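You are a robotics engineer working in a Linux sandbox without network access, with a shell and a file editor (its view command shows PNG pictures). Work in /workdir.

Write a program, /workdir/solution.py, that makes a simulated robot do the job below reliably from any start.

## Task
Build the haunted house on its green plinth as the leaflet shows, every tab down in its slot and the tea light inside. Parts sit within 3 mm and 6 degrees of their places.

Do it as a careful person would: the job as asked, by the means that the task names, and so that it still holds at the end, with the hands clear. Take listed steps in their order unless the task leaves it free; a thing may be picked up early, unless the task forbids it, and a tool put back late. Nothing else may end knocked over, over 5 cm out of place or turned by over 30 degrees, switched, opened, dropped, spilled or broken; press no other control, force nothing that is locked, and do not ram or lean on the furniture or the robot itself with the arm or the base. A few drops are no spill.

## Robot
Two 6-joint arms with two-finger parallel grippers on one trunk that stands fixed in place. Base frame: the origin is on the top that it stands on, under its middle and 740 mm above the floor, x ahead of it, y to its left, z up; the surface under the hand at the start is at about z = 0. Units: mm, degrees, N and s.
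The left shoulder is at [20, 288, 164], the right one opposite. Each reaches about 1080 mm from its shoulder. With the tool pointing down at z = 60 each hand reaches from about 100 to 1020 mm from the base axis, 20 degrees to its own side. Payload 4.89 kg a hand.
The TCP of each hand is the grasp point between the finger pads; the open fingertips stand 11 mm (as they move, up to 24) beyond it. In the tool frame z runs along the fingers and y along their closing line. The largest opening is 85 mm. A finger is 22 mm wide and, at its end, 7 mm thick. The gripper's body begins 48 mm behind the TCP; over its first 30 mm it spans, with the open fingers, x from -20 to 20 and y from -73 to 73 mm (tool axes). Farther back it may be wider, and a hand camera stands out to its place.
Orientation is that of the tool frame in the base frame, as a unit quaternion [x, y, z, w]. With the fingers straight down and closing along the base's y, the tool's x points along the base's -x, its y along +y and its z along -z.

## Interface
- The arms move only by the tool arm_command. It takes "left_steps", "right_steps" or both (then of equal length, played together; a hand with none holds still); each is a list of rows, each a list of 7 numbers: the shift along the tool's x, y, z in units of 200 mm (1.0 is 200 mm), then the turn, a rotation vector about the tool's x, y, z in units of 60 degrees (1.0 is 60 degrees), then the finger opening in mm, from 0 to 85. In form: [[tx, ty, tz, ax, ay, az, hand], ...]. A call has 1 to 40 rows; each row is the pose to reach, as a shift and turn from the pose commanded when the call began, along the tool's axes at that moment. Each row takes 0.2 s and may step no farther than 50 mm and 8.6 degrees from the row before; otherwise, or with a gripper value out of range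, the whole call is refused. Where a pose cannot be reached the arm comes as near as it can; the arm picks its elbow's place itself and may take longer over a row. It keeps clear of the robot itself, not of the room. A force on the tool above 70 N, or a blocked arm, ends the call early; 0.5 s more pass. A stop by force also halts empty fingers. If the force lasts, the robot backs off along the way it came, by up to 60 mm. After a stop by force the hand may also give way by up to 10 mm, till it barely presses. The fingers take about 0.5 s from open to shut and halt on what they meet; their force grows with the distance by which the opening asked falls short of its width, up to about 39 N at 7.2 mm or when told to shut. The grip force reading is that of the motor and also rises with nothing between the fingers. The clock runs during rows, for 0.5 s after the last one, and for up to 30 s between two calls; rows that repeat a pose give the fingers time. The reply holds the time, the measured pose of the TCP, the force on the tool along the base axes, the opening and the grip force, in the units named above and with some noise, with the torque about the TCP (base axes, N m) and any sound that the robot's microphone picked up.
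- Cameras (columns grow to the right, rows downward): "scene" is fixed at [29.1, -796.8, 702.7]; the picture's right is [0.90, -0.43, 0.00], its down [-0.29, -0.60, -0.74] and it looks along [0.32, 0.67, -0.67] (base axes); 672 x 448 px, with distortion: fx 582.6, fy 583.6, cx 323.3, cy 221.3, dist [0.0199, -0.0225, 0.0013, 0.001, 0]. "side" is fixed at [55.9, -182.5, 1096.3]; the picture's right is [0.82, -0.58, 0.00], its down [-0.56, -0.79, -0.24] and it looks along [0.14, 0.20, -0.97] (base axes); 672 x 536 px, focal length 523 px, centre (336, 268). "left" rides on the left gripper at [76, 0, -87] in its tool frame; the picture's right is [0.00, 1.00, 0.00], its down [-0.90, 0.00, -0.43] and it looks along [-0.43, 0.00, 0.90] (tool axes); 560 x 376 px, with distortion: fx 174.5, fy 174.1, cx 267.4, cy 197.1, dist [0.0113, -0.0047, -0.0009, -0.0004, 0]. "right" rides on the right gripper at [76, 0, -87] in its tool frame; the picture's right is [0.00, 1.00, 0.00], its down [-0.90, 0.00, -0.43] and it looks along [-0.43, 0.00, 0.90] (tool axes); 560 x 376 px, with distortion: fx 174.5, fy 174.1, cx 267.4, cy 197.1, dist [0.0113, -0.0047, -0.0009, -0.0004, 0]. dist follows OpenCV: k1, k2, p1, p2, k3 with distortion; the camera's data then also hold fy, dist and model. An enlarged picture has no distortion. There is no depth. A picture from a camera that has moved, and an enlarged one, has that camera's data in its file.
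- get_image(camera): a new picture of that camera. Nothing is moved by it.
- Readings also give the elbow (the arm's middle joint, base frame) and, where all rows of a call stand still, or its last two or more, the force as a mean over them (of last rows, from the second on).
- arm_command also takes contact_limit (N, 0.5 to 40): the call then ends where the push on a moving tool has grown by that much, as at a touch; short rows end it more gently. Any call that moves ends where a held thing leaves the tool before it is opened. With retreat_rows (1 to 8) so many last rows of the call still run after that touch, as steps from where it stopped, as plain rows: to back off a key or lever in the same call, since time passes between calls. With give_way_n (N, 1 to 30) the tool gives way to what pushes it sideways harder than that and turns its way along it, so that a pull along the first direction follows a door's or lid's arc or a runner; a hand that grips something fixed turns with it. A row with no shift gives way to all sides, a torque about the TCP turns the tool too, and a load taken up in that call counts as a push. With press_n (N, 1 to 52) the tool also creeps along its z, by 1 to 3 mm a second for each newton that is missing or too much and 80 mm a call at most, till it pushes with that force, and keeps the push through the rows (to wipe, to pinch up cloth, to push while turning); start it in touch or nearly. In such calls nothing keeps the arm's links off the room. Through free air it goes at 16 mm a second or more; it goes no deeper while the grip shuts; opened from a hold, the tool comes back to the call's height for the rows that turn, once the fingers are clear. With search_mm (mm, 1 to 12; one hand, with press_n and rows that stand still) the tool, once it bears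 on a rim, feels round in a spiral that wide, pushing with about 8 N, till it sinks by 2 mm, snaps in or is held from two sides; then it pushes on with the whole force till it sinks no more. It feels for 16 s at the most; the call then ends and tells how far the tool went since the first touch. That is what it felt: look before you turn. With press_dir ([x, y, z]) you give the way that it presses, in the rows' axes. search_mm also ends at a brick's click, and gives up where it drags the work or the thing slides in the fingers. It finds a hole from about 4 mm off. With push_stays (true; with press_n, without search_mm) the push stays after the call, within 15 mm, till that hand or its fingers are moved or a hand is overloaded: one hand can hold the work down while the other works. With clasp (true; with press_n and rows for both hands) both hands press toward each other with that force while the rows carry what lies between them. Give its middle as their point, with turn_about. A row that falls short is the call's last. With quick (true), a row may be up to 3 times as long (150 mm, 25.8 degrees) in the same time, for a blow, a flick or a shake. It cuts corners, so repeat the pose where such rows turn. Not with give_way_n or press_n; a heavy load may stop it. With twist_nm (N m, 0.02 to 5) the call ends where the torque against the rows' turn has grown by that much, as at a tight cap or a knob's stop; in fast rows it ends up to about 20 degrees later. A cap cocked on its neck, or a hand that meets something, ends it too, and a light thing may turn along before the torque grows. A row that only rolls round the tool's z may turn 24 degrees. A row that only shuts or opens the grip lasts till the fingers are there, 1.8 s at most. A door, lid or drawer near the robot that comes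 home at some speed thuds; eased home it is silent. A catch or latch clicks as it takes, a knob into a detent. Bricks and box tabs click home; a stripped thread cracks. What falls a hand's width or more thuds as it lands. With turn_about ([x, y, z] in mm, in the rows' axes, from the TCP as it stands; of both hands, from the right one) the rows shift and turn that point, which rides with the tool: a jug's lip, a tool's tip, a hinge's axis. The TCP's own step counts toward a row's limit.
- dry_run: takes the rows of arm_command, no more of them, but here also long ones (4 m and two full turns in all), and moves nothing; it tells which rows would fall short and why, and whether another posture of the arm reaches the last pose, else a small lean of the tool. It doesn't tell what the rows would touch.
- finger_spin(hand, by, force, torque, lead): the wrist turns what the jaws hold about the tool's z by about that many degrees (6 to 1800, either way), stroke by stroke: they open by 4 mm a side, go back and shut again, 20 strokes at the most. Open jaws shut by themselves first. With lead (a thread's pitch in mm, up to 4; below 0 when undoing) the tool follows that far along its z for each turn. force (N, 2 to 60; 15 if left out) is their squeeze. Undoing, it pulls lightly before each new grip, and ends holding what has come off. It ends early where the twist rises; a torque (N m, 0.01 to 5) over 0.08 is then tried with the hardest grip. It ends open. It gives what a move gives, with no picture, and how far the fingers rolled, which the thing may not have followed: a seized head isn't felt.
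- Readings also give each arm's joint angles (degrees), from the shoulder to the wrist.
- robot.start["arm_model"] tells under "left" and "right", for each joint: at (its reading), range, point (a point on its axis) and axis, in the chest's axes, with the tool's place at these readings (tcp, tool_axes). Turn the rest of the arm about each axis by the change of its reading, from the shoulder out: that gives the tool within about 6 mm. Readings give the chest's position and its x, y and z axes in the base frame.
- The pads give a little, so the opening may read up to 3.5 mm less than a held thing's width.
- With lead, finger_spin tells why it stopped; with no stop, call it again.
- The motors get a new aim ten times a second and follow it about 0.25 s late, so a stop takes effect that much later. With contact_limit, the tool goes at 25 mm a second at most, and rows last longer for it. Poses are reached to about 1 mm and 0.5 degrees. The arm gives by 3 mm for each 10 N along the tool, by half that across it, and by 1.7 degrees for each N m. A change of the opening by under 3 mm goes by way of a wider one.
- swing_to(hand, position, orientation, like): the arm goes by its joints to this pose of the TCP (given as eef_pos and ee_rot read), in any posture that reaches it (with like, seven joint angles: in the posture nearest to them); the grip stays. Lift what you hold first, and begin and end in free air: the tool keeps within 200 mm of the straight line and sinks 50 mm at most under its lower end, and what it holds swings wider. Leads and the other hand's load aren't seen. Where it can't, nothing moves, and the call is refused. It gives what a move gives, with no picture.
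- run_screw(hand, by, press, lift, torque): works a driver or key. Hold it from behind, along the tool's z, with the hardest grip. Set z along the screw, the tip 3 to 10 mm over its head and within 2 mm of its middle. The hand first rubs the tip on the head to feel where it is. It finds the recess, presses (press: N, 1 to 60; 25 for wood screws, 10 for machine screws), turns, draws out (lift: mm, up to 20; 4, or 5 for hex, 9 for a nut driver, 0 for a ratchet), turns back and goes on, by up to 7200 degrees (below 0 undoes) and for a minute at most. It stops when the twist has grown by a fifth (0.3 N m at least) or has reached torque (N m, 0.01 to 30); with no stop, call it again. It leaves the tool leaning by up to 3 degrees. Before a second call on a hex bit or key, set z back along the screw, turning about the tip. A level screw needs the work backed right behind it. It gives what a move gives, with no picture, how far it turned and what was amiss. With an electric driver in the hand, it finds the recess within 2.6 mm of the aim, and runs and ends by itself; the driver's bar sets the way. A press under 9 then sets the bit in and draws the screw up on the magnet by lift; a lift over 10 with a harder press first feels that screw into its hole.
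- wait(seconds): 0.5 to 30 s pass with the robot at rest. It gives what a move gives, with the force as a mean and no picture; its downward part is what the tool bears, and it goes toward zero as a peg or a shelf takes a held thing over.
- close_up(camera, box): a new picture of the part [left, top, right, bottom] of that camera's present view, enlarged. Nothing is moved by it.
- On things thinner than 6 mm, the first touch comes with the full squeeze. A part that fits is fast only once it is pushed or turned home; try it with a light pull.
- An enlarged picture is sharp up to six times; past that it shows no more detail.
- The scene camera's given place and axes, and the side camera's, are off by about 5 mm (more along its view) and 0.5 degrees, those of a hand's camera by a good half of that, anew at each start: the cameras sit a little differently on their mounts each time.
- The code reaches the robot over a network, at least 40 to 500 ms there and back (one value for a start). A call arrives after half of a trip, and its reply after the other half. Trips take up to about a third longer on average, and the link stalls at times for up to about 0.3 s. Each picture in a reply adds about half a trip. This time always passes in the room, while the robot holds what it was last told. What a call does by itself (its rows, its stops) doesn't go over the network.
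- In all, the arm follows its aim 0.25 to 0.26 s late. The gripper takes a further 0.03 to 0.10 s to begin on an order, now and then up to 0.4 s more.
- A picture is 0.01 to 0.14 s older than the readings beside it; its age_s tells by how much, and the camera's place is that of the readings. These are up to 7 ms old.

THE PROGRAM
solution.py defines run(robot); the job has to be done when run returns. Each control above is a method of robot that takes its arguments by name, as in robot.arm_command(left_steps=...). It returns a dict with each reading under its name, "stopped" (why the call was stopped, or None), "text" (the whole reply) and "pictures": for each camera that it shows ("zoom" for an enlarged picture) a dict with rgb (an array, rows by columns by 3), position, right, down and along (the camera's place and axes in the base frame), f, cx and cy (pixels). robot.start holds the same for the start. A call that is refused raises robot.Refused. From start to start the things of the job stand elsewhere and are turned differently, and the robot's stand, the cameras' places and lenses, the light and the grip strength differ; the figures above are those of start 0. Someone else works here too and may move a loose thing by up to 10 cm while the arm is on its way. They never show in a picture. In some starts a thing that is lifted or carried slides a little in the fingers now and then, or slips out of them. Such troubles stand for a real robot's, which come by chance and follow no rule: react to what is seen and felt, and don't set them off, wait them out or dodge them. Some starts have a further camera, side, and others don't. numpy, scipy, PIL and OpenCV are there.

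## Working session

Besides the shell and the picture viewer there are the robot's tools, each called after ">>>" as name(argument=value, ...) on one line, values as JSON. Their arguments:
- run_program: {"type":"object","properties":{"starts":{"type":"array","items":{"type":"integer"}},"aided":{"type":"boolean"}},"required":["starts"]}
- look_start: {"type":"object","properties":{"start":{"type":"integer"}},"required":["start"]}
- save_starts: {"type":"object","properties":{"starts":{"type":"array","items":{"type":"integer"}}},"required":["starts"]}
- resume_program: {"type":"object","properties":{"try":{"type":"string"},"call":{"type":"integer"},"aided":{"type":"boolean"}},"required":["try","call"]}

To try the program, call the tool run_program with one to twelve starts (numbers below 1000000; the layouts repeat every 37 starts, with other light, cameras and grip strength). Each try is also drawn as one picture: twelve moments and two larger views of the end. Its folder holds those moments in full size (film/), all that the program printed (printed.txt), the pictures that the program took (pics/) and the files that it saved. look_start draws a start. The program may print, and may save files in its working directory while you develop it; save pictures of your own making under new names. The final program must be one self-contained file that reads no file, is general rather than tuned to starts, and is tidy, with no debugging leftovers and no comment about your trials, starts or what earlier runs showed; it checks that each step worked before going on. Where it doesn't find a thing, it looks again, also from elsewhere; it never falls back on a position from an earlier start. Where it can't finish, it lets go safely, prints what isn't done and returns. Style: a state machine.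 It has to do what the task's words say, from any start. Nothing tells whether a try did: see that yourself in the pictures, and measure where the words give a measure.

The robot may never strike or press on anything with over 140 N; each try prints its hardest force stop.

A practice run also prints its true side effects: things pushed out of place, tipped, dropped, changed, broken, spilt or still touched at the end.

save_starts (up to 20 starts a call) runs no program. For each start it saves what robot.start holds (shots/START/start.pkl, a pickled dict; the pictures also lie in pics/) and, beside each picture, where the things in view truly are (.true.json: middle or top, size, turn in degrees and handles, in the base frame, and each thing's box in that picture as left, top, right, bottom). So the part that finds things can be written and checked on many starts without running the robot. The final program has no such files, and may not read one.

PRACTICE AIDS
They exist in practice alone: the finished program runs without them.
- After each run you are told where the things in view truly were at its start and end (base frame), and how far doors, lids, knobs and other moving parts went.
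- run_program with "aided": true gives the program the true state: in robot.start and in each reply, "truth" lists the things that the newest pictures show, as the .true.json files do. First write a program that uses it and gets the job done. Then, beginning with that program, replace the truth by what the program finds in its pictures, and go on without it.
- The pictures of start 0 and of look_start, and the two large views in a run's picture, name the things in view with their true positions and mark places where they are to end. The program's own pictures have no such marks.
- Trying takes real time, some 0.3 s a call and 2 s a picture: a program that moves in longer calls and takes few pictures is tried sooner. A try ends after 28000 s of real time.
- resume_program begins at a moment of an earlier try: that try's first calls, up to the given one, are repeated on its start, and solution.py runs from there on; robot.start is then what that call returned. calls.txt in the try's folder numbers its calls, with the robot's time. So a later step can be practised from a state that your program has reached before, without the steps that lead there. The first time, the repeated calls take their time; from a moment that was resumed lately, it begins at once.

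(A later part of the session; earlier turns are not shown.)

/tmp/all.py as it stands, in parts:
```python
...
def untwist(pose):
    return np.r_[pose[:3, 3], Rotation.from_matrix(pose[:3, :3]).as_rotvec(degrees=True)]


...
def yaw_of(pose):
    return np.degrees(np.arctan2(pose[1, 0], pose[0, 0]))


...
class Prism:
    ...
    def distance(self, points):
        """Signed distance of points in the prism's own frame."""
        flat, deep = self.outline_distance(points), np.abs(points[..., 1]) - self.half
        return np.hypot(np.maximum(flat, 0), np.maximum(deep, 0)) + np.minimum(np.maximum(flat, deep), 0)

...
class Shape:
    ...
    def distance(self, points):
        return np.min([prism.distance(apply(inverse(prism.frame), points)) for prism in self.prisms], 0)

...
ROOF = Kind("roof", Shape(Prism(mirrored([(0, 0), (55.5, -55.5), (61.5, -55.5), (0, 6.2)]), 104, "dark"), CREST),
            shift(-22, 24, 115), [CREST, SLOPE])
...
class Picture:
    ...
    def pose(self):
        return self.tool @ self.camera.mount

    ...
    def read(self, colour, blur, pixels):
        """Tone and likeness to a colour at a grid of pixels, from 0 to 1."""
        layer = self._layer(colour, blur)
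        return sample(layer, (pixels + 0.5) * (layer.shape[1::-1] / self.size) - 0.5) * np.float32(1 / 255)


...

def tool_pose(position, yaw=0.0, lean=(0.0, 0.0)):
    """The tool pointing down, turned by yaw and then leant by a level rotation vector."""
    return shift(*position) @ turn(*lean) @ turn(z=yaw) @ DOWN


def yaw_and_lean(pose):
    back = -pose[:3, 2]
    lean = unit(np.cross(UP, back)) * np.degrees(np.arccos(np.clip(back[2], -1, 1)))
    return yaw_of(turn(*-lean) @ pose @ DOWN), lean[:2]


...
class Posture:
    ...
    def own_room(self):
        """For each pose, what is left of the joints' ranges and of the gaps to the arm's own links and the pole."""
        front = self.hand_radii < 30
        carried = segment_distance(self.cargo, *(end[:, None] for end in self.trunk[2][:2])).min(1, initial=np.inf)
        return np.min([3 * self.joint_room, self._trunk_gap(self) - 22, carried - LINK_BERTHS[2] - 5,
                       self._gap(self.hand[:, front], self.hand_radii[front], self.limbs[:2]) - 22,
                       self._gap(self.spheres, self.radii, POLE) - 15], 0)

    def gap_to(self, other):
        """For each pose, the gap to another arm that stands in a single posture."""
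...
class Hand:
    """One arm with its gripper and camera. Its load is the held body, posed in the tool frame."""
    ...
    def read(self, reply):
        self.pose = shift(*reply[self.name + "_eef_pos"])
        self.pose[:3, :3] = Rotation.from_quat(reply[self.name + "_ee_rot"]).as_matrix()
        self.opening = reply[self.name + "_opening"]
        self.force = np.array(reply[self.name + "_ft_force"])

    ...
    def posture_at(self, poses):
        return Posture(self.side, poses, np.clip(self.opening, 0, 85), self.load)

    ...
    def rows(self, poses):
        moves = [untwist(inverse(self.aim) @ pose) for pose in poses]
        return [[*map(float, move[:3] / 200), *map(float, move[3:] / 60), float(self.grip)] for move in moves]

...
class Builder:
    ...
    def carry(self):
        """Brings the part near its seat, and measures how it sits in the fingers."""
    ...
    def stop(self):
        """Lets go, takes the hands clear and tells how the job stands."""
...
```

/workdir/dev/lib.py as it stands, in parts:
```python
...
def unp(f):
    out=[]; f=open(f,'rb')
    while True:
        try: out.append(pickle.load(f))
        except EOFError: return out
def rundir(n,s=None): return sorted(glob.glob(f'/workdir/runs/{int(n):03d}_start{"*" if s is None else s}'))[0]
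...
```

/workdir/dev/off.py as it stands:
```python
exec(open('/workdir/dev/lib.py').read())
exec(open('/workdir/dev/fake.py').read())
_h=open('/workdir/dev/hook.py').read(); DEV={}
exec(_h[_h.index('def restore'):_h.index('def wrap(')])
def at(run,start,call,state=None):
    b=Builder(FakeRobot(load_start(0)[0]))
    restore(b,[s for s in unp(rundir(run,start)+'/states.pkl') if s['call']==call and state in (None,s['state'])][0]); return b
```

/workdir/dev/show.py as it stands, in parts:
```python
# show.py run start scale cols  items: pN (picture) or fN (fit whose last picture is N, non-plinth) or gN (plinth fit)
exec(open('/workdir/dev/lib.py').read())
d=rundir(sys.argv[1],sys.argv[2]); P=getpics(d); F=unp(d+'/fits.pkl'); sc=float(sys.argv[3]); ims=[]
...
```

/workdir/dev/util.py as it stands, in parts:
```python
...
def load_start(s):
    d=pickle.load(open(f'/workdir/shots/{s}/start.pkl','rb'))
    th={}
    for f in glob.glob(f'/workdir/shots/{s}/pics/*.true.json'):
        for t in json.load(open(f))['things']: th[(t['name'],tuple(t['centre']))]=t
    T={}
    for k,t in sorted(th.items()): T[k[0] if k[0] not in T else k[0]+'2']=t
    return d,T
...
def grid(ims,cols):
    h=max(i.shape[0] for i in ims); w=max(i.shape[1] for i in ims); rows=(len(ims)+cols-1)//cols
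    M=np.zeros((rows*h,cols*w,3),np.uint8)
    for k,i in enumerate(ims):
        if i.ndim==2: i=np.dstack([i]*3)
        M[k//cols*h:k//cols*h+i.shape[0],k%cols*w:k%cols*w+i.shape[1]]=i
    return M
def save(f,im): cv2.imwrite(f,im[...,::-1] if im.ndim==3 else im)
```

View /tmp/a.png

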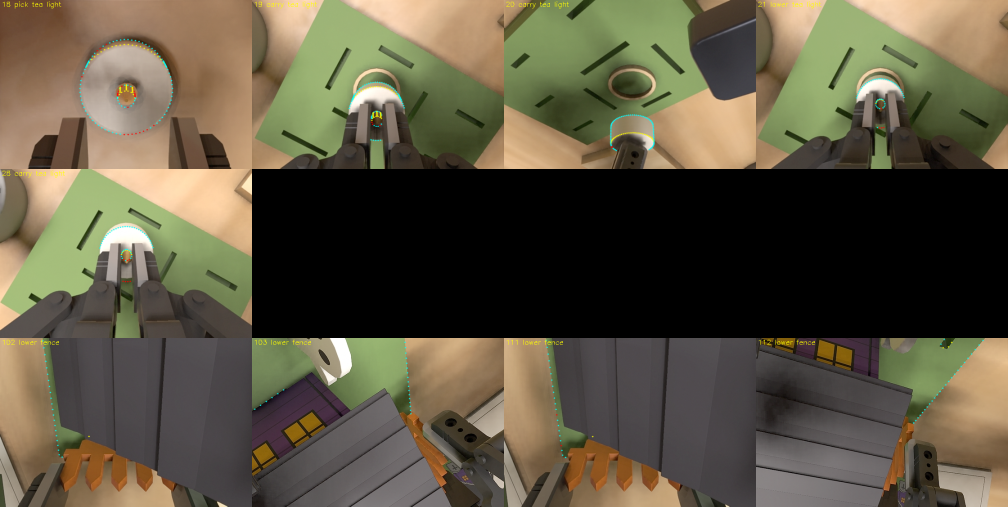

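```bash
cd /workdir; export OMP_NUM_THREADS=1; cat dev/fake.py; grep -B6 -A2 "leant" runs/027_start12/log.txt | cut -c1-200; cat > /tmp/v6.py <<'E'
exec(open('/workdir/dev/off.py').read())
b=at(34,93,326,'carry'); sc=b.scene
print('leaflet',untwist(sc.leaflet.pose).round(),[c.pose[:2,3] for c in sc.cloths],[h.pose[:3,3] for h in b.hands])
_f=Hand.follow
def follow(self,poses,**o):
    poses=np.array([self.aim,*poses]); p=self.posture_at(poses); n=len(p.hand_radii)
    print(self.name,len(poses),'from',poses[0,:3,3].round(),'to',poses[-1,:3,3].round())
    links=np.repeat(range(7),[3,4,10,4,11,5,4])
    for k in range(len(poses)):
        row=[]
        for name,body in [('leaf',sc.leaflet),('wall',sc.wall),('roof',sc.parts[ROOF])]:
            g=body.distance(p.spheres[k])-p.radii; j=g.argmin(); row.append('%s %d(%s)'%(name,g[j],'h%d'%j if j<n else 'L%d'%links[j-n]))
        print('  ',poses[k,:3,3].round(),'yaw %d'%yaw_and_lean(poses[k])[0],yaw_and_lean(poses[k])[1].round(),'wrist',p.arm[k,-1].round(),'w1',p.arm[k,-5].round(),*row,'own %d other %d roll %d'%(p.own_room()[k],p.gap_to(self.other.posture)[k],p.roll[k]))
    return _f(self,poses[1:],**o)
Hand.follow=follow
b.pictures_on_plinth=lambda body: sys.exit()
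b.carry()
E
python3 /tmp/v6.py | tail -62 | cut -c1-200
```

```text
class FakeRobot:
    def __init__(s,start): s.start=start
def fake(s):
    d,T=load_start(s); r=FakeRobot(d)
    L,R=Hand(r,'left',1),Hand(r,'right',-1); L.other,R.other=R,L
    scene=Scene(); P=lambda n,z: shift(*T[n]['centre'][:2],z)@turn(z=T[n]['yaw'])
    scene.put_stand(scene.plinth,P('house plinth',24))
    for st,n,alt in zip(scene.stands[1:],('wall holder','figure holder'),((BACK_GABLE,'back gable'),(TREE,'bare tree'))):
        scene.put_stand(st,P(n,16) if n in T else P(alt[1],16)@inverse(st.seats[alt[0]]))
    scene.parts[ROOF].pose=P('house roof',T['house roof']['centre'][2]+15.2); scene.parts[TEA_LIGHT].pose=P('battery tea light',T['battery tea light']['centre'][2]-18)
    Lf=T.get('haunted house leaflet',dict(centre=[600,0],yaw=-90)); scene.leaflet.pose=shift(*Lf['centre'][:2])@turn(z=Lf['yaw']+90)@shift(-95.5); scene.wall.pose=shift(scene.leaflet.pose[0,3])
    for c,n in zip(scene.cloths,('purple t-shirt','orange t-shirt')):
        if n in T: c.pose=shift(*T[n]['centre'][:2])
    return scene,Driver(scene),(L,R),T
  666 c253       ! dry_run {} None right hand would fall short: row 1 (row 1: the arm would meet the robot's body; short by 17.0 mm and 0.0 degrees; another posture of the arm reaches the last pose)
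  676 c255 PICK ROOF
  676 c255   picking right direct cost 2.2 w5 o23 d14 tcp [ 0.   5.2 33.7] along [-0.   -0.26 -0.97] at [ 146. -242.   89.] lean 14 0.3s
  691 c260     fit roof [80] sup 0.95/0.72 n254 at [ 140.5 -241.9   54.9] yaw -85.5 tilt 0.0 d [-0.2 -0.7 -0.3 -0.   0.2 -0. ]
  698 c263      shut right 4.7 F [-0.2 -0.2  0.5] [-0.1 -0.6 -0.5]
  701 c264 CARRY ROOF
  713 c266       ! arm_command {} None the right upper arm leant on something, up to 7 N|heard: thud
  713 c266   DEV DROP at [ 206.3 -118.3  254.2]
  715 c267   SETBACK it slipped out of the fingers
leaflet [445.  29.   1.  -0.  -0.   9.] [array([ 428., -396.]), array([420., 412.])] [array([ 185.4, -318.3,  102.3]), array([ 261.7, -150.6,  546.5])]
left 42 from [ 186. -318.  103.] to [280. -49. 101.]
   [ 186. -318.  103.] yaw 179 [0. 1.] wrist [ 190. -319.  345.] w1 [ 155. -225.  345.] leaf 288(L5) wall 242(L3) roof 182(h173) own 56 other 45 roll 110
   [ 188. -311.  103.] yaw -175 [0. 1.] wrist [ 192. -312.  345.] w1 [ 157. -218.  345.] leaf 285(h179) wall 238(L3) roof 175(h173) own 60 other 49 roll 106
   [ 191. -305.  103.] yaw -171 [0. 1.] wrist [ 194. -305.  345.] w1 [ 159. -212.  345.] leaf 279(h179) wall 234(L3) roof 169(h173) own 63 other 54 roll 102
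   [ 193. -298.  103.] yaw -167 [0. 1.] wrist [ 197. -299.  345.] w1 [ 160. -206.  345.] leaf 273(h179) wall 230(L3) roof 163(h173) own 67 other 58 roll 98
   [ 195. -291.  103.] yaw -162 [0. 1.] wrist [ 199. -292.  345.] w1 [ 162. -199.  345.] leaf 268(h179) wall 227(L3) roof 157(h173) own 71 other 63 roll 94
   [ 198. -285.  103.] yaw -158 [0. 1.] wrist [ 201. -285.  345.] w1 [ 163. -193.  345.] leaf 264(h179) wall 223(L3) roof 152(h173) own 74 other 68 roll 90
   [ 200. -278.  103.] yaw -154 [0. 1.] wrist [ 203. -279.  344.] w1 [ 165. -186.  345.] leaf 261(h179) wall 220(L3) roof 147(h173) own 78 other 73 roll 86
   [ 202. -272.  102.] yaw -149 [0. 1.] wrist [ 205. -272.  344.] w1 [ 167. -180.  345.] leaf 259(h179) wall 217(L3) roof 142(h173) own 82 other 78 roll 82
   [ 205. -265.  102.] yaw -145 [0. 1.] wrist [ 208. -265.  344.] w1 [ 168. -173.  345.] leaf 257(h179) wall 214(L3) roof 138(h173) own 85 other 83 roll 78
   [ 207. -258.  102.] yaw -141 [0. 1.] wrist [ 210. -259.  344.] w1 [ 170. -167.  345.] leaf 257(h179) wall 211(L3) roof 133(h172) own 86 other 88 roll 74
   [ 209. -252.  102.] yaw -137 [0. 1.] wrist [ 212. -252.  344.] w1 [ 172. -161.  345.] leaf 257(h179) wall 208(L3) roof 124(h179) own 84 other 94 roll 71
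   [ 211. -245.  102.] yaw -132 [0. 1.] wrist [ 214. -245.  344.] w1 [ 173. -154.  345.] leaf 257(h179) wall 205(L3) roof 114(h179) own 82 other 99 roll 67
   [ 214. -238.  102.] yaw -128 [0. 1.] wrist [ 217. -239.  344.] w1 [ 175. -148.  345.] leaf 253(h140) wall 202(L3) roof 104(h179) own 81 other 100 roll 63
   [ 216. -232.  102.] yaw -124 [0. 1.] wrist [ 219. -232.  344.] w1 [ 176. -142.  345.] leaf 247(h140) wall 199(L3) roof 95(h179) own 80 other 100 roll 59
   [ 218. -225.  102.] yaw -119 [0. 1.] wrist [ 221. -225.  344.] w1 [ 178. -135.  345.] leaf 242(h140) wall 197(L3) roof 86(h179) own 79 other 100 roll 55
   [ 221. -218.  102.] yaw -115 [0. 1.] wrist [ 223. -219.  344.] w1 [ 179. -129.  345.] leaf 236(h140) wall 194(L3) roof 78(h179) own 79 other 100 roll 51
   [ 223. -212.  102.] yaw -111 [0. 1.] wrist [ 226. -212.  344.] w1 [ 181. -122.  345.] leaf 232(h140) wall 192(L3) roof 71(h179) own 79 other 100 roll 47
   [ 225. -205.  102.] yaw -106 [0. 1.] wrist [ 228. -205.  344.] w1 [ 183. -116.  345.] leaf 228(h140) wall 189(L3) roof 69(h179) own 80 other 100 roll 43
   [ 228. -198.  102.] yaw -102 [0. 1.] wrist [ 230. -199.  344.] w1 [ 184. -110.  345.] leaf 224(h140) wall 187(L3) roof 68(h179) own 81 other 100 roll 40
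   [ 230. -192.  102.] yaw -98 [0. 1.] wrist [ 232. -192.  344.] w1 [ 186. -104.  345.] leaf 220(h140) wall 185(L3) roof 67(h179) own 82 other 100 roll 36
   [ 232. -185.  102.] yaw -94 [0. 1.] wrist [ 235. -185.  344.] w1 [187. -97. 345.] leaf 217(h140) wall 183(L3) roof 66(h179) own 83 other 100 roll 32
   [ 235. -178.  102.] yaw -89 [0. 0.] wrist [ 237. -179.  344.] w1 [189. -91. 345.] leaf 213(h140) wall 181(L3) roof 63(h179) own 85 other 100 roll 28
   [ 237. -172.  102.] yaw -85 [0. 0.] wrist [ 239. -172.  344.] w1 [190. -85. 344.] leaf 210(h140) wall 179(L3) roof 58(h179) own 87 other 100 roll 24
   [ 239. -165.  102.] yaw -81 [0. 0.] wrist [ 241. -165.  344.] w1 [192. -79. 344.] leaf 207(h140) wall 177(L3) roof 54(h179) own 90 other 100 roll 21
   [ 242. -158.  102.] yaw -76 [0. 0.] wrist [ 244. -159.  344.] w1 [193. -72. 344.] leaf 204(h137) wall 175(L3) roof 50(h179) own 92 other 100 roll 17
   [ 244. -152.  102.] yaw -72 [0. 0.] wrist [ 246. -152.  344.] w1 [194. -66. 344.] leaf 201(h137) wall 173(L3) roof 47(h179) own 95 other 100 roll 13
   [ 246. -145.  102.] yaw -68 [0. 0.] wrist [ 248. -145.  344.] w1 [196. -60. 344.] leaf 198(h137) wall 171(L3) roof 44(h179) own 98 other 100 roll 9
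   [ 249. -138.  102.] yaw -64 [0. 0.] wrist [ 250. -139.  344.] w1 [197. -54. 344.] leaf 196(h137) wall 169(L3) roof 41(h179) own 101 other 100 roll 5
   [ 251. -132.  102.] yaw -59 [0. 0.] wrist [ 253. -132.  344.] w1 [199. -48. 344.] leaf 193(h137) wall 168(L3) roof 38(h179) own 104 other 100 roll 2
   [ 253. -125.  102.] yaw -55 [0. 0.] wrist [ 255. -125.  344.] w1 [200. -41. 344.] leaf 191(h137) wall 166(L3) roof 36(h179) own 108 other 100 roll -1
   [ 256. -119.  102.] yaw -51 [0. 0.] wrist [ 257. -119.  344.] w1 [202. -35. 344.] leaf 189(h137) wall 166(L3) roof 35(h179) own 111 other 100 roll -5
   [ 258. -112.  102.] yaw -46 [-0.  0.] wrist [ 259. -112.  344.] w1 [203. -29. 344.] leaf 187(h137) wall 167(L3) roof 35(h179) own 115 other 100 roll -8
   [ 260. -105.  102.] yaw -42 [-0.  0.] wrist [ 261. -105.  344.] w1 [204. -23. 344.] leaf 185(h137) wall 169(L3) roof 35(h179) own 116 other 100 roll -12
   [263. -99. 102.] yaw -38 [-0.  0.] wrist [264. -98. 344.] w1 [206. -17. 344.] leaf 183(h137) wall 170(L3) roof 34(h179) own 115 other 100 roll -16
   [265. -92. 102.] yaw -33 [-0.  0.] wrist [266. -92. 344.] w1 [207. -11. 344.] leaf 181(h134) wall 172(L3) roof 33(h179) own 114 other 100 roll -20
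   [267. -85. 102.] yaw -29 [-0.  0.] wrist [268. -85. 344.] w1 [209.  -5. 344.] leaf 180(h134) wall 173(L3) roof 31(h179) own 113 other 100 roll -23
   [270. -79. 102.] yaw -25 [-0.  0.] wrist [270. -78. 344.] w1 [210.   1. 344.] leaf 178(h134) wall 175(L3) roof 31(h179) own 113 other 100 roll -27
   [272. -72. 102.] yaw -21 [-0.  0.] wrist [273. -72. 344.] w1 [211.   7. 344.] leaf 177(h134) wall 177(L3) roof 30(h179) own 113 other 100 roll -31
   [274. -65. 101.] yaw -16 [-0.  0.] wrist [275. -65. 343.] w1 [213.  13. 344.] leaf 176(h134) wall 179(L3) roof 29(h179) own 113 other 100 roll -34
   [277. -59. 101.] yaw -12 [-0.  0.] wrist [277. -58. 343.] w1 [214.  19. 344.] leaf 174(h18) wall 181(L3) roof 28(h179) own 113 other 100 roll -38
   [279. -52. 101.] yaw -8 [-0.  0.] wrist [279. -52. 343.] w1 [215.  25. 343.] leaf 173(h18) wall 183(L3) roof 28(h179) own 113 other 100 roll -41
   [280. -49. 101.] yaw -6 [-0.  0.] wrist [281. -48. 343.] w1 [216.  28. 343.] leaf 172(h18) wall 184(L3) roof 27(h179) own 113 other 100 roll -43Traceback (most recent call last):
  File "/tmp/all.py", line 904, in command
    reply = self.robot.arm_command(**{self.name + "_steps": self.rows(poses)}, **options)
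            ^^^^^^^^^^^^^^^^^^^^^^
AttributeError: 'FakeRobot' object has no attribute 'arm_command'

During handling of the above exception, another exception occurred:

Traceback (most recent call last):
  File "/tmp/v6.py", line 17, in <module>
    b.carry()
    ~~~~~~~^^
  File "/tmp/all.py", line 2000, in carry
    if not self.driver.go(hand, self.tool_for(waiting), ways):
           ~~~~~~~~~~~~~~^^^^^^^^^^^^^^^^^^^^^^^^^^^^^^^^^^^^
  File "/tmp/all.py", line 1196, in go
    return hand.follow(way[1:])
           ~~~~~~~~~~~^^^^^^^^^
  File "/tmp/v6.py", line 14, in follow
    return _f(self,poses[1:],**o)
  File "/tmp/all.py", line 927, in follow
    if not self.command(rows + rows[-1:] * (not poses), **options):
           ~~~~~~~~~~~~^^^^^^^^^^^^^^^^^^^^^^^^^^^^^^^^^^^^^^^^^^^
  File "/tmp/all.py", line 905, in command
    except self.robot.Refused as refusal:
           ^^^^^^^^^^^^^^^^^^
AttributeError: 'FakeRobot' object has no attribute 'Refused'
```

```bash
cd /workdir; export OMP_NUM_THREADS=1; python3 - <<'E'
s=open('/tmp/v6.py').read()
s=s.replace("    for k in range(len(poses)):","    for k in (range(0,len(poses),2) if self.name=='right' else []):").replace("    return _f(self,poses[1:],**o)","    self.pose=self.aim=poses[-1]; return True")
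s=s.replace("b.carry()","b.carry()").replace("b.pictures_on_plinth=lambda body: sys.exit()","def stop(body):\n    d=rundir(34,93); e=[e for e in unp(d+'/pics.pkl')][95]; print('real end',e['tool'][:3,3],yaw_and_lean(e['tool'])); sys.exit()\nb.pictures_on_plinth=stop")
open('/tmp/v6.py','w').write(s)
E
python3 /tmp/v6.py | cut -c1-200; ls runs/034_start93/film
```

```text
leaflet [445.  29.   1.  -0.  -0.   9.] [array([ 428., -396.]), array([420., 412.])] [array([ 185.4, -318.3,  102.3]), array([ 261.7, -150.6,  546.5])]
left 42 from [ 186. -318.  103.] to [280. -49. 101.]
right 30 from [ 260. -150.  550.] to [426.  -2. 181.]
   [ 260. -150.  550.] yaw -69 [0. 0.] wrist [ 260. -150.  792.] w1 [ 174. -200.  792.] leaf 422(L0) wall 53(L6) roof 206(L1) own 96 other 100 roll 99
   [ 272. -135.  550.] yaw -69 [0. 0.] wrist [ 272. -135.  792.] w1 [ 186. -187.  792.] leaf 418(h3) wall 41(L6) roof 209(L1) own 95 other 100 roll 101
   [ 281. -144.  528.] yaw -69 [0. 0.] wrist [ 281. -144.  770.] w1 [ 194. -192.  770.] leaf 398(h3) wall 32(L6) roof 204(L1) own 96 other 100 roll 99
   [ 290. -152.  506.] yaw -69 [0. 0.] wrist [ 291. -152.  748.] w1 [ 201. -198.  748.] leaf 378(h3) wall 22(L6) roof 200(L1) own 97 other 100 roll 96
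   [ 300. -161.  484.] yaw -69 [0. 0.] wrist [ 300. -161.  726.] w1 [ 209. -203.  726.] leaf 359(h3) wall 15(h52) roof 195(L1) own 97 other 97 roll 94
   [ 309. -170.  462.] yaw -69 [0. 0.] wrist [ 309. -170.  704.] w1 [ 217. -209.  704.] leaf 340(h3) wall 27(h52) roof 191(L1) own 98 other 93 roll 92
   [ 338. -197.  396.] yaw -69 [0. 0.] wrist [ 338. -197.  638.] w1 [ 242. -226.  638.] leaf 287(h3) wall 87(h52) roof 180(L1) own 100 other 87 roll 86
   [ 347. -206.  374.] yaw -69 [0. 0.] wrist [ 347. -206.  616.] w1 [ 250. -231.  616.] leaf 269(h3) wall 108(h52) roof 176(L1) own 101 other 77 roll 84
   [ 360. -174.  355.] yaw -72 [-4.  4.] wrist [ 378. -159.  596.] w1 [ 285. -194.  605.] leaf 243(h12) wall 127(h52) roof 186(L1) own 95 other 51 roll 93
   [ 379. -127.  328.] yaw -77 [-9. 11.] wrist [424. -90. 563.] w1 [ 337. -133.  586.] leaf 196(h18) wall 159(L6) roof 199(L1) own 89 other 47 roll 104
   [398. -80. 300.] yaw -81 [-14.  17.] wrist [469. -21. 524.] w1 [390. -68. 562.] leaf 147(h18) wall 123(h52) roof 201(h24) own 88 other 36 roll 113
   [417. -33. 273.] yaw -86 [-20.  24.] wrist [513.  47. 480.] w1 [441.  -1. 531.] leaf 100(h18) wall 77(h52) roof 195(h24) own 88 other 63 roll 121
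   [430.  -2. 254.] yaw -89 [-24.  28.] wrist [541.  91. 449.] w1 [475.  44. 508.] leaf 69(h18) wall 40(L5) roof 194(h24) own 89 other 68 roll 125
   [432.   4. 238.] yaw -90 [-24.  29.] wrist [546. 100. 429.] w1 [482.  54. 491.] leaf 57(h18) wall 32(L5) roof 188(h24) own 89 other 67 roll 126
   [427.  -1. 193.] yaw -90 [-24.  29.] wrist [542.  95. 384.] w1 [478.  49. 445.] leaf 39(h18) wall 37(L5) roof 169(h28) own 89 other 67 roll 126
real end [427.7  -2.  178.4] (np.float64(-89.82871229644084), array([-24.38,  29.08]))
00_0s.png
01_27s.png
02_94s.png
03_128s.png
04_206s.png
05_264s.png
06_369s.png
07_464s.png
08_578s.png
09_717s.png
10_996s.png
11_1109s.png
```

```bash
cd /workdir; ls runs/034_start93/pics | head -8; python3 - <<'E'
from PIL import Image
import glob
fs=['/workdir/runs/034_start93/film/10_996s.png']+sorted(glob.glob('/workdir/runs/034_start93/pics/000_s*.png'))
ims=[Image.open(f).convert('RGB') for f in fs]; ims=[i.resize((int(i.width*380/i.height),380)) for i in ims]
c=Image.new('RGB',(sum(i.width for i in ims),380)); x=0
for i in ims: c.paste(i,(x,0)); x+=i.width
c.save('/tmp/a.png'); print(fs,c.size)
E
grep leant runs/021_start19/log.txt | cut -c1-140 | head -8
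```

```text
000_left.json
000_left.png
000_right.json
000_right.png
000_scene.json
000_scene.png
000_side.json
000_side.png
['/workdir/runs/034_start93/film/10_996s.png', '/workdir/runs/034_start93/pics/000_scene.png', '/workdir/runs/034_start93/pics/000_side.png'] (1654, 380)
  192 c52       ! arm_command {} stopped in row 8 (left hand): the arm was blocked (upper arm on something outside); the commanded pose is n
  195 c53       ! arm_command {} None the left upper arm leant on something, up to 46 N|hardest press of base, trunk or arm so far: 59 N|sto
  200 c54       ! arm_command {} stopped in row 13 (left hand): the arm was blocked (upper arm on something outside); the commanded pose is 
  203 c55       ! arm_command {} None the left upper arm leant on something, up to 24 N|hardest press of base, trunk or arm so far: 59 N|sto
  210 c56       ! arm_command {} stopped in row 17 (left hand): the arm was blocked (upper arm on something outside); the commanded pose is 
  214 c57       ! arm_command {} None the left upper arm leant on something, up to 26 N|hardest press of base, trunk or arm so far: 59 N|sto
  224 c59       ! arm_command {} None the left upper arm leant on something, up to 38 N|hardest press of base, trunk or arm so far: 59 N|sto
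  227 c62       ! arm_command {} None the left upper arm leant on something, up to 36 N|hardest press of base, trunk or arm so far: 59 N|sto
```

View /tmp/a.png

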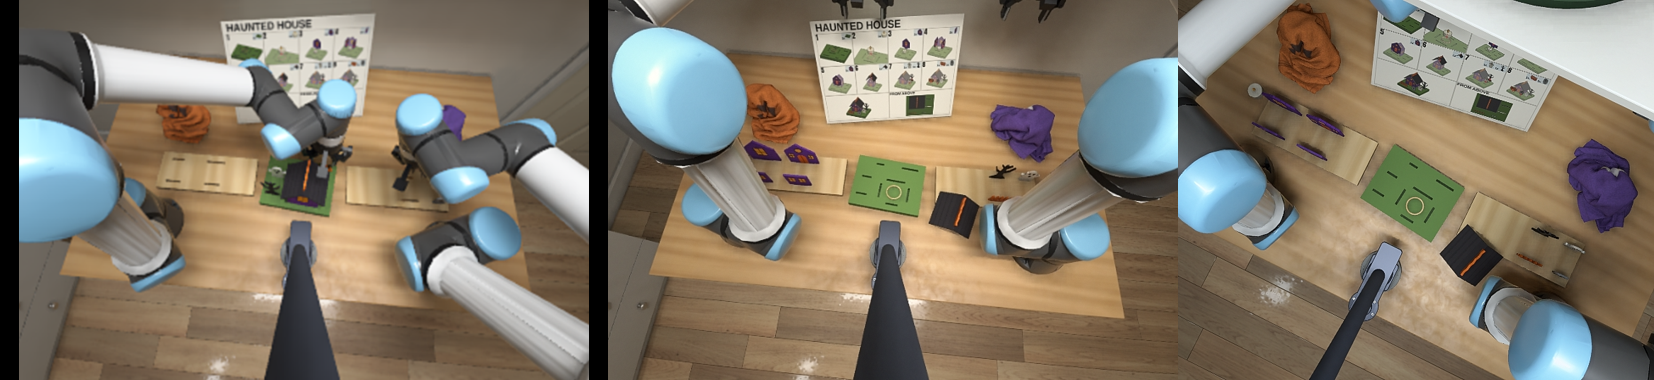

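```bash
cd /workdir; export OMP_NUM_THREADS=1; cat > /tmp/v7.py <<'E'
exec(open('/workdir/dev/lib.py').read())
import json,os
from PIL import Image
ims=[]
for d in sorted(glob.glob('/workdir/runs/034*'))+sorted(glob.glob('/workdir/runs/025*')):
    f=d+'/pics/000_side.png'
    if not os.path.exists(f): print(d,'no side'); continue
    c=json.load(open(f[:-3]+'json')); rgb=np.array(Image.open(f).convert('RGB'))
    S=unp(d+'/states.pkl'); lx=S[2]['leaflet'][0,3]; hx=S[2]['stands'][2][0][0,3]
    pos=np.array(c['position']); print(d[-11:],'cam',pos.round(),'leaflet foot %.0f yaw %.0f holder %.0f'%(lx,yaw_of(S[2]['leaflet']),hx))
    def pr(p):
        p=np.array(p,float)-pos; z=p@np.array(c['along']); return np.stack([c['cx']+c['f']*(p@np.array(c['right']))/z,c['cy']+c['f']*(p@np.array(c['down']))/z],-1),z
    for (x,z),col in (((lx-90,790),(255,0,0)),((lx+195,0),(0,0,255))):
        u,zz=pr([(x,y,z) for y in range(-900,900,10)])
        for q in u[zz>50]: cv2.circle(rgb,tuple(q.astype(int).tolist()),2,col,-1)
    cv2.putText(rgb,d[-7:],(5,30),0,1,(255,255,0),2)
    ims.append(cv2.resize(rgb,(336,268)))
save('/tmp/a.png',grid(ims,4))
E
python3 /tmp/v7.py
```

```text
034_start33 cam [ -39.  225. 1080.] leaflet foot 505 yaw 5 holder 276
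034_start36 cam [ 247.  342. 1223.] leaflet foot 502 yaw -5 holder 273
/034_start7 cam [  48. -246. 1064.] leaflet foot 512 yaw -2 holder 276
034_start71 cam [ 170.  256. 1146.] leaflet foot 510 yaw 5 holder 273
/034_start9 cam [  19. -837.  364.] leaflet foot 492 yaw 2 holder 273
034_start93 cam [ 151.  -19. 1208.] leaflet foot 445 yaw 9 holder 223
025_start38 cam [ 145. -108. 1140.] leaflet foot 505 yaw -6 holder 272
025_start46 cam [ -13. -178. 1079.] leaflet foot 493 yaw 1 holder 273
025_start52 cam [ 352.   80. 1258.] leaflet foot 504 yaw -4 holder 273
025_start56 cam [ -652. -1959.   809.] leaflet foot 446 yaw 9 holder 223
025_start65 cam [-134.  976.  595.] leaflet foot 510 yaw 6 holder 276
025_start72 cam [-375.  894. 1520.] leaflet foot 502 yaw -4 holder 273
```

View /tmp/a.png

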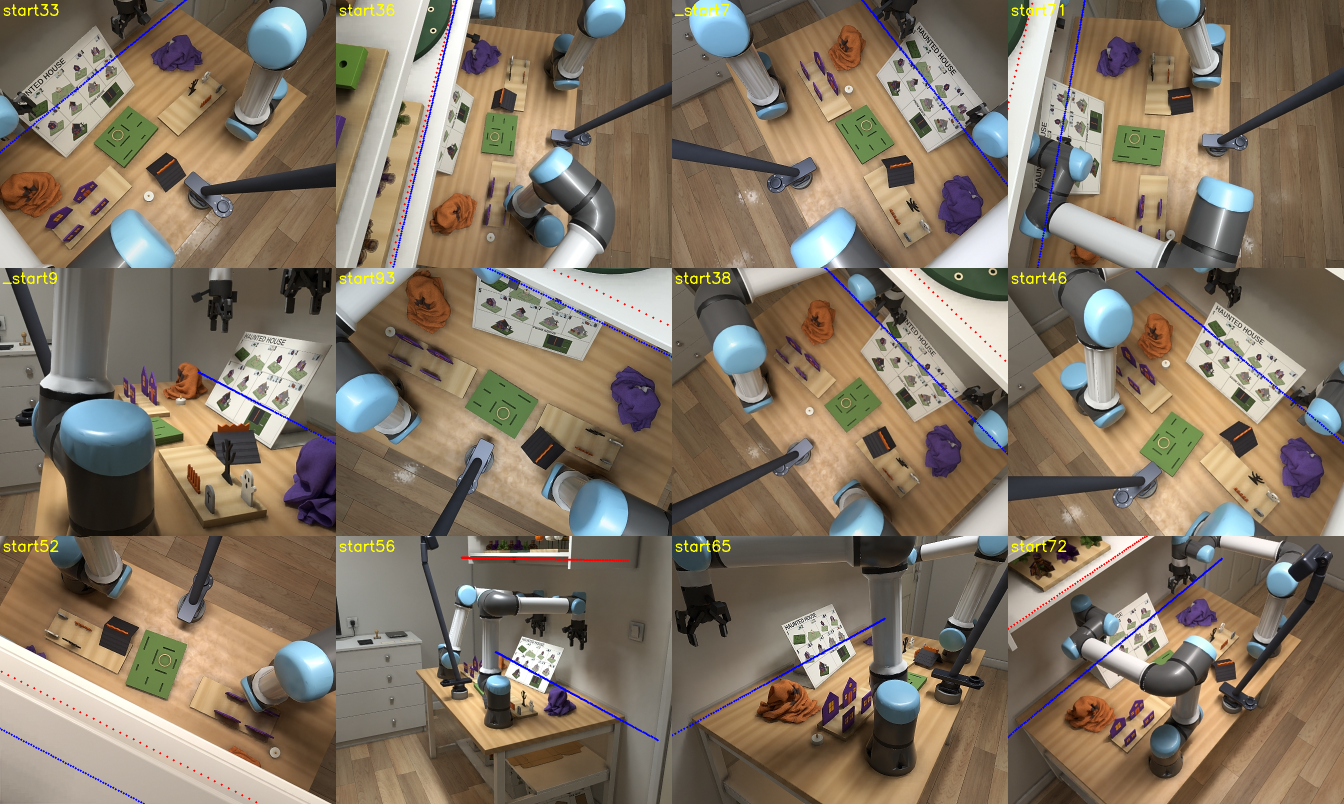

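```bash
cd /workdir; export OMP_NUM_THREADS=1; cat > /tmp/v8.py <<'E'
exec(open('/workdir/dev/lib.py').read())
import json,os
from PIL import Image
seen=set(); rows=[]
for f in sorted(glob.glob('/workdir/runs/*/pics/000_side.png')+glob.glob('/workdir/shots/*/pics/000_side.png')+glob.glob('/workdir/runs/*/pics/000_scene.png')+glob.glob('/workdir/shots/*/pics/000_scene.png')):
    s=int(f.split('/')[3].split('start')[-1]); key=(s,f[-9:])
    if key in seen: continue
    seen.add(key); c=json.load(open(f[:-3]+'json')); pos=np.array(c['position'])
    T=load_start(s%37)[1]; g=T.get('purple t-shirt') or T.get('orange t-shirt')
    if g is None: continue
    off=g['centre'][0]-(482 if 'purple t-shirt' in T else 478)
    ys=np.arange(-500,500,20.); X,Y=np.meshgrid(np.arange(200,620,.5),ys)
    p=np.stack([X+off,Y,0*X+790],-1)-pos; z=p@np.array(c['along']); u=c['cx']+c['f']*(p@np.array(c['right']))/z; v=c['cy']+c['f']*(p@np.array(c['down']))/z
    rgb=np.array(Image.open(f).convert('RGB')); ok=(z>50)&(u>0)&(v>0)&(u<rgb.shape[1])&(v<rgb.shape[0])
    if ok[:,300:420].all(1).sum()<6 or abs(pos[2]-790)<150: continue
    im=cv2.remap(rgb,u.astype('f'),v.astype('f'),1)*ok[...,None]
    im=im.astype(np.uint8).copy()
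    for x in range(200,620,50): im[:6,(x-200)*2]=(255,0,0)
    cv2.putText(im,'%d %s cam %d %d off %d'%(s,f[-9:-4],pos[0]-off,pos[2],off),(3,30),0,.45,(0,255,255)); rows.append((pos[0]-off,im))
rows.sort(key=lambda r:r[0]); print(len(rows))
save('/tmp/a.png',np.concatenate([r[1] for r in rows][:20]))
E
python3 /tmp/v8.py
```

```text
37
```

View /tmp/a.png

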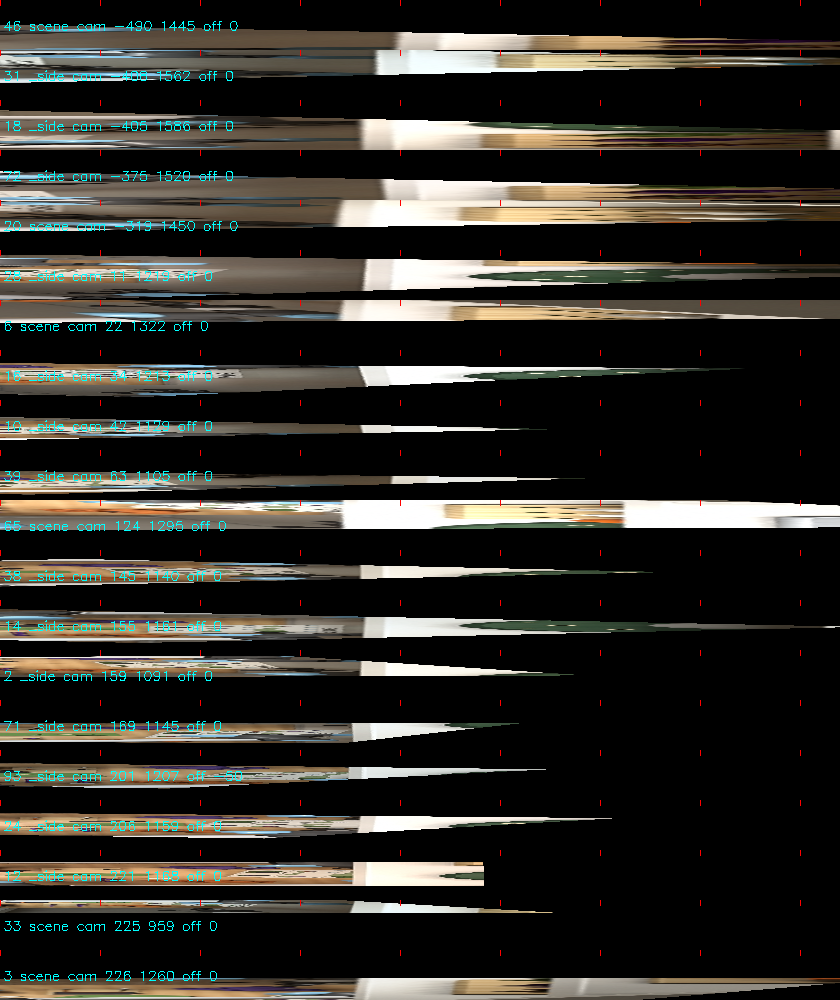

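```bash
cd /workdir; export OMP_NUM_THREADS=1; cat > /tmp/v9.py <<'E'
exec(open('/workdir/dev/lib.py').read())
import json,os
from PIL import Image
seen=set(); ims=[]
for f in sorted(glob.glob('/workdir/runs/*/pics/000_s*.png')+glob.glob('/workdir/shots/*/pics/000_s*.png')):
    s=int(f.split('/')[3].split('start')[-1]); key=(s,f[-9:])
    if key in seen: continue
    seen.add(key); c=json.load(open(f[:-3]+'json')); pos=np.array(c['position'])
    T=load_start(s%37)[1]; g=T.get('purple t-shirt') or T.get('orange t-shirt')
    if g is None or pos[2]>1000: continue
    off=g['centre'][0]-(482 if 'purple t-shirt' in T else 478)
    def pr(p):
        p=np.array(p,float)-pos; z=p@np.array(c['along']); return np.stack([c['cx']+c['f']*(p@np.array(c['right']))/z,c['cy']+c['f']*(p@np.array(c['down']))/z],-1),z
    rgb=np.array(Image.open(f).convert('RGB')); u,z=pr([(500+off,0,790)])
    if z[0]<100 or not (0<u[0,0]<rgb.shape[1] and 10<u[0,1]<rgb.shape[0]): continue
    for (x,z),col in (((373+off,795),(255,0,0)),((700+off,795),(0,255,0)),((700+off,0),(0,0,255))):
        u,zz=pr([(x,y,z) for y in range(-700,701,50)])
        for q in u[zz>50]: cv2.circle(rgb,tuple(q.astype(int).tolist()),2,col,-1)
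    cv2.putText(rgb,str(s),(5,30),0,1,(255,255,0),2); ims.append(rgb[:400])
print(len(ims)); save('/tmp/a.png',grid(ims[:4],2))
E
python3 /tmp/v9.py; cat /tmp/t7.py
```

```text
1
exec(open('/workdir/dev/lib.py').read())
exec(open('/workdir/dev/fake.py').read())
for s in map(int,sys.argv[1:]):
    try: scene,D,hands,T=fake(s)
    except KeyError as e: print(s,'missing',e); continue
    P=Planner(scene,hands); out=[]; t=time.time()
    for k in STEPS:
        p=P.picking(k,[])
        if not p: out.append(k.name[:5]+':NONE')
        else: out.append('%s:%s%s w%d l%d c%.1f'%(k.name[:5],p.hand.name[0],'' if p.direct else '*HAND*',p.grasp.width,40*lean_cost(p.pose@p.grasp.pose),p.cost))
        scene.take_out(k,scene.seat(k)); scene.plinth.seats[k]=k.seat
    print(s,round(time.time()-t),'|'.join(out),flush=True)
```

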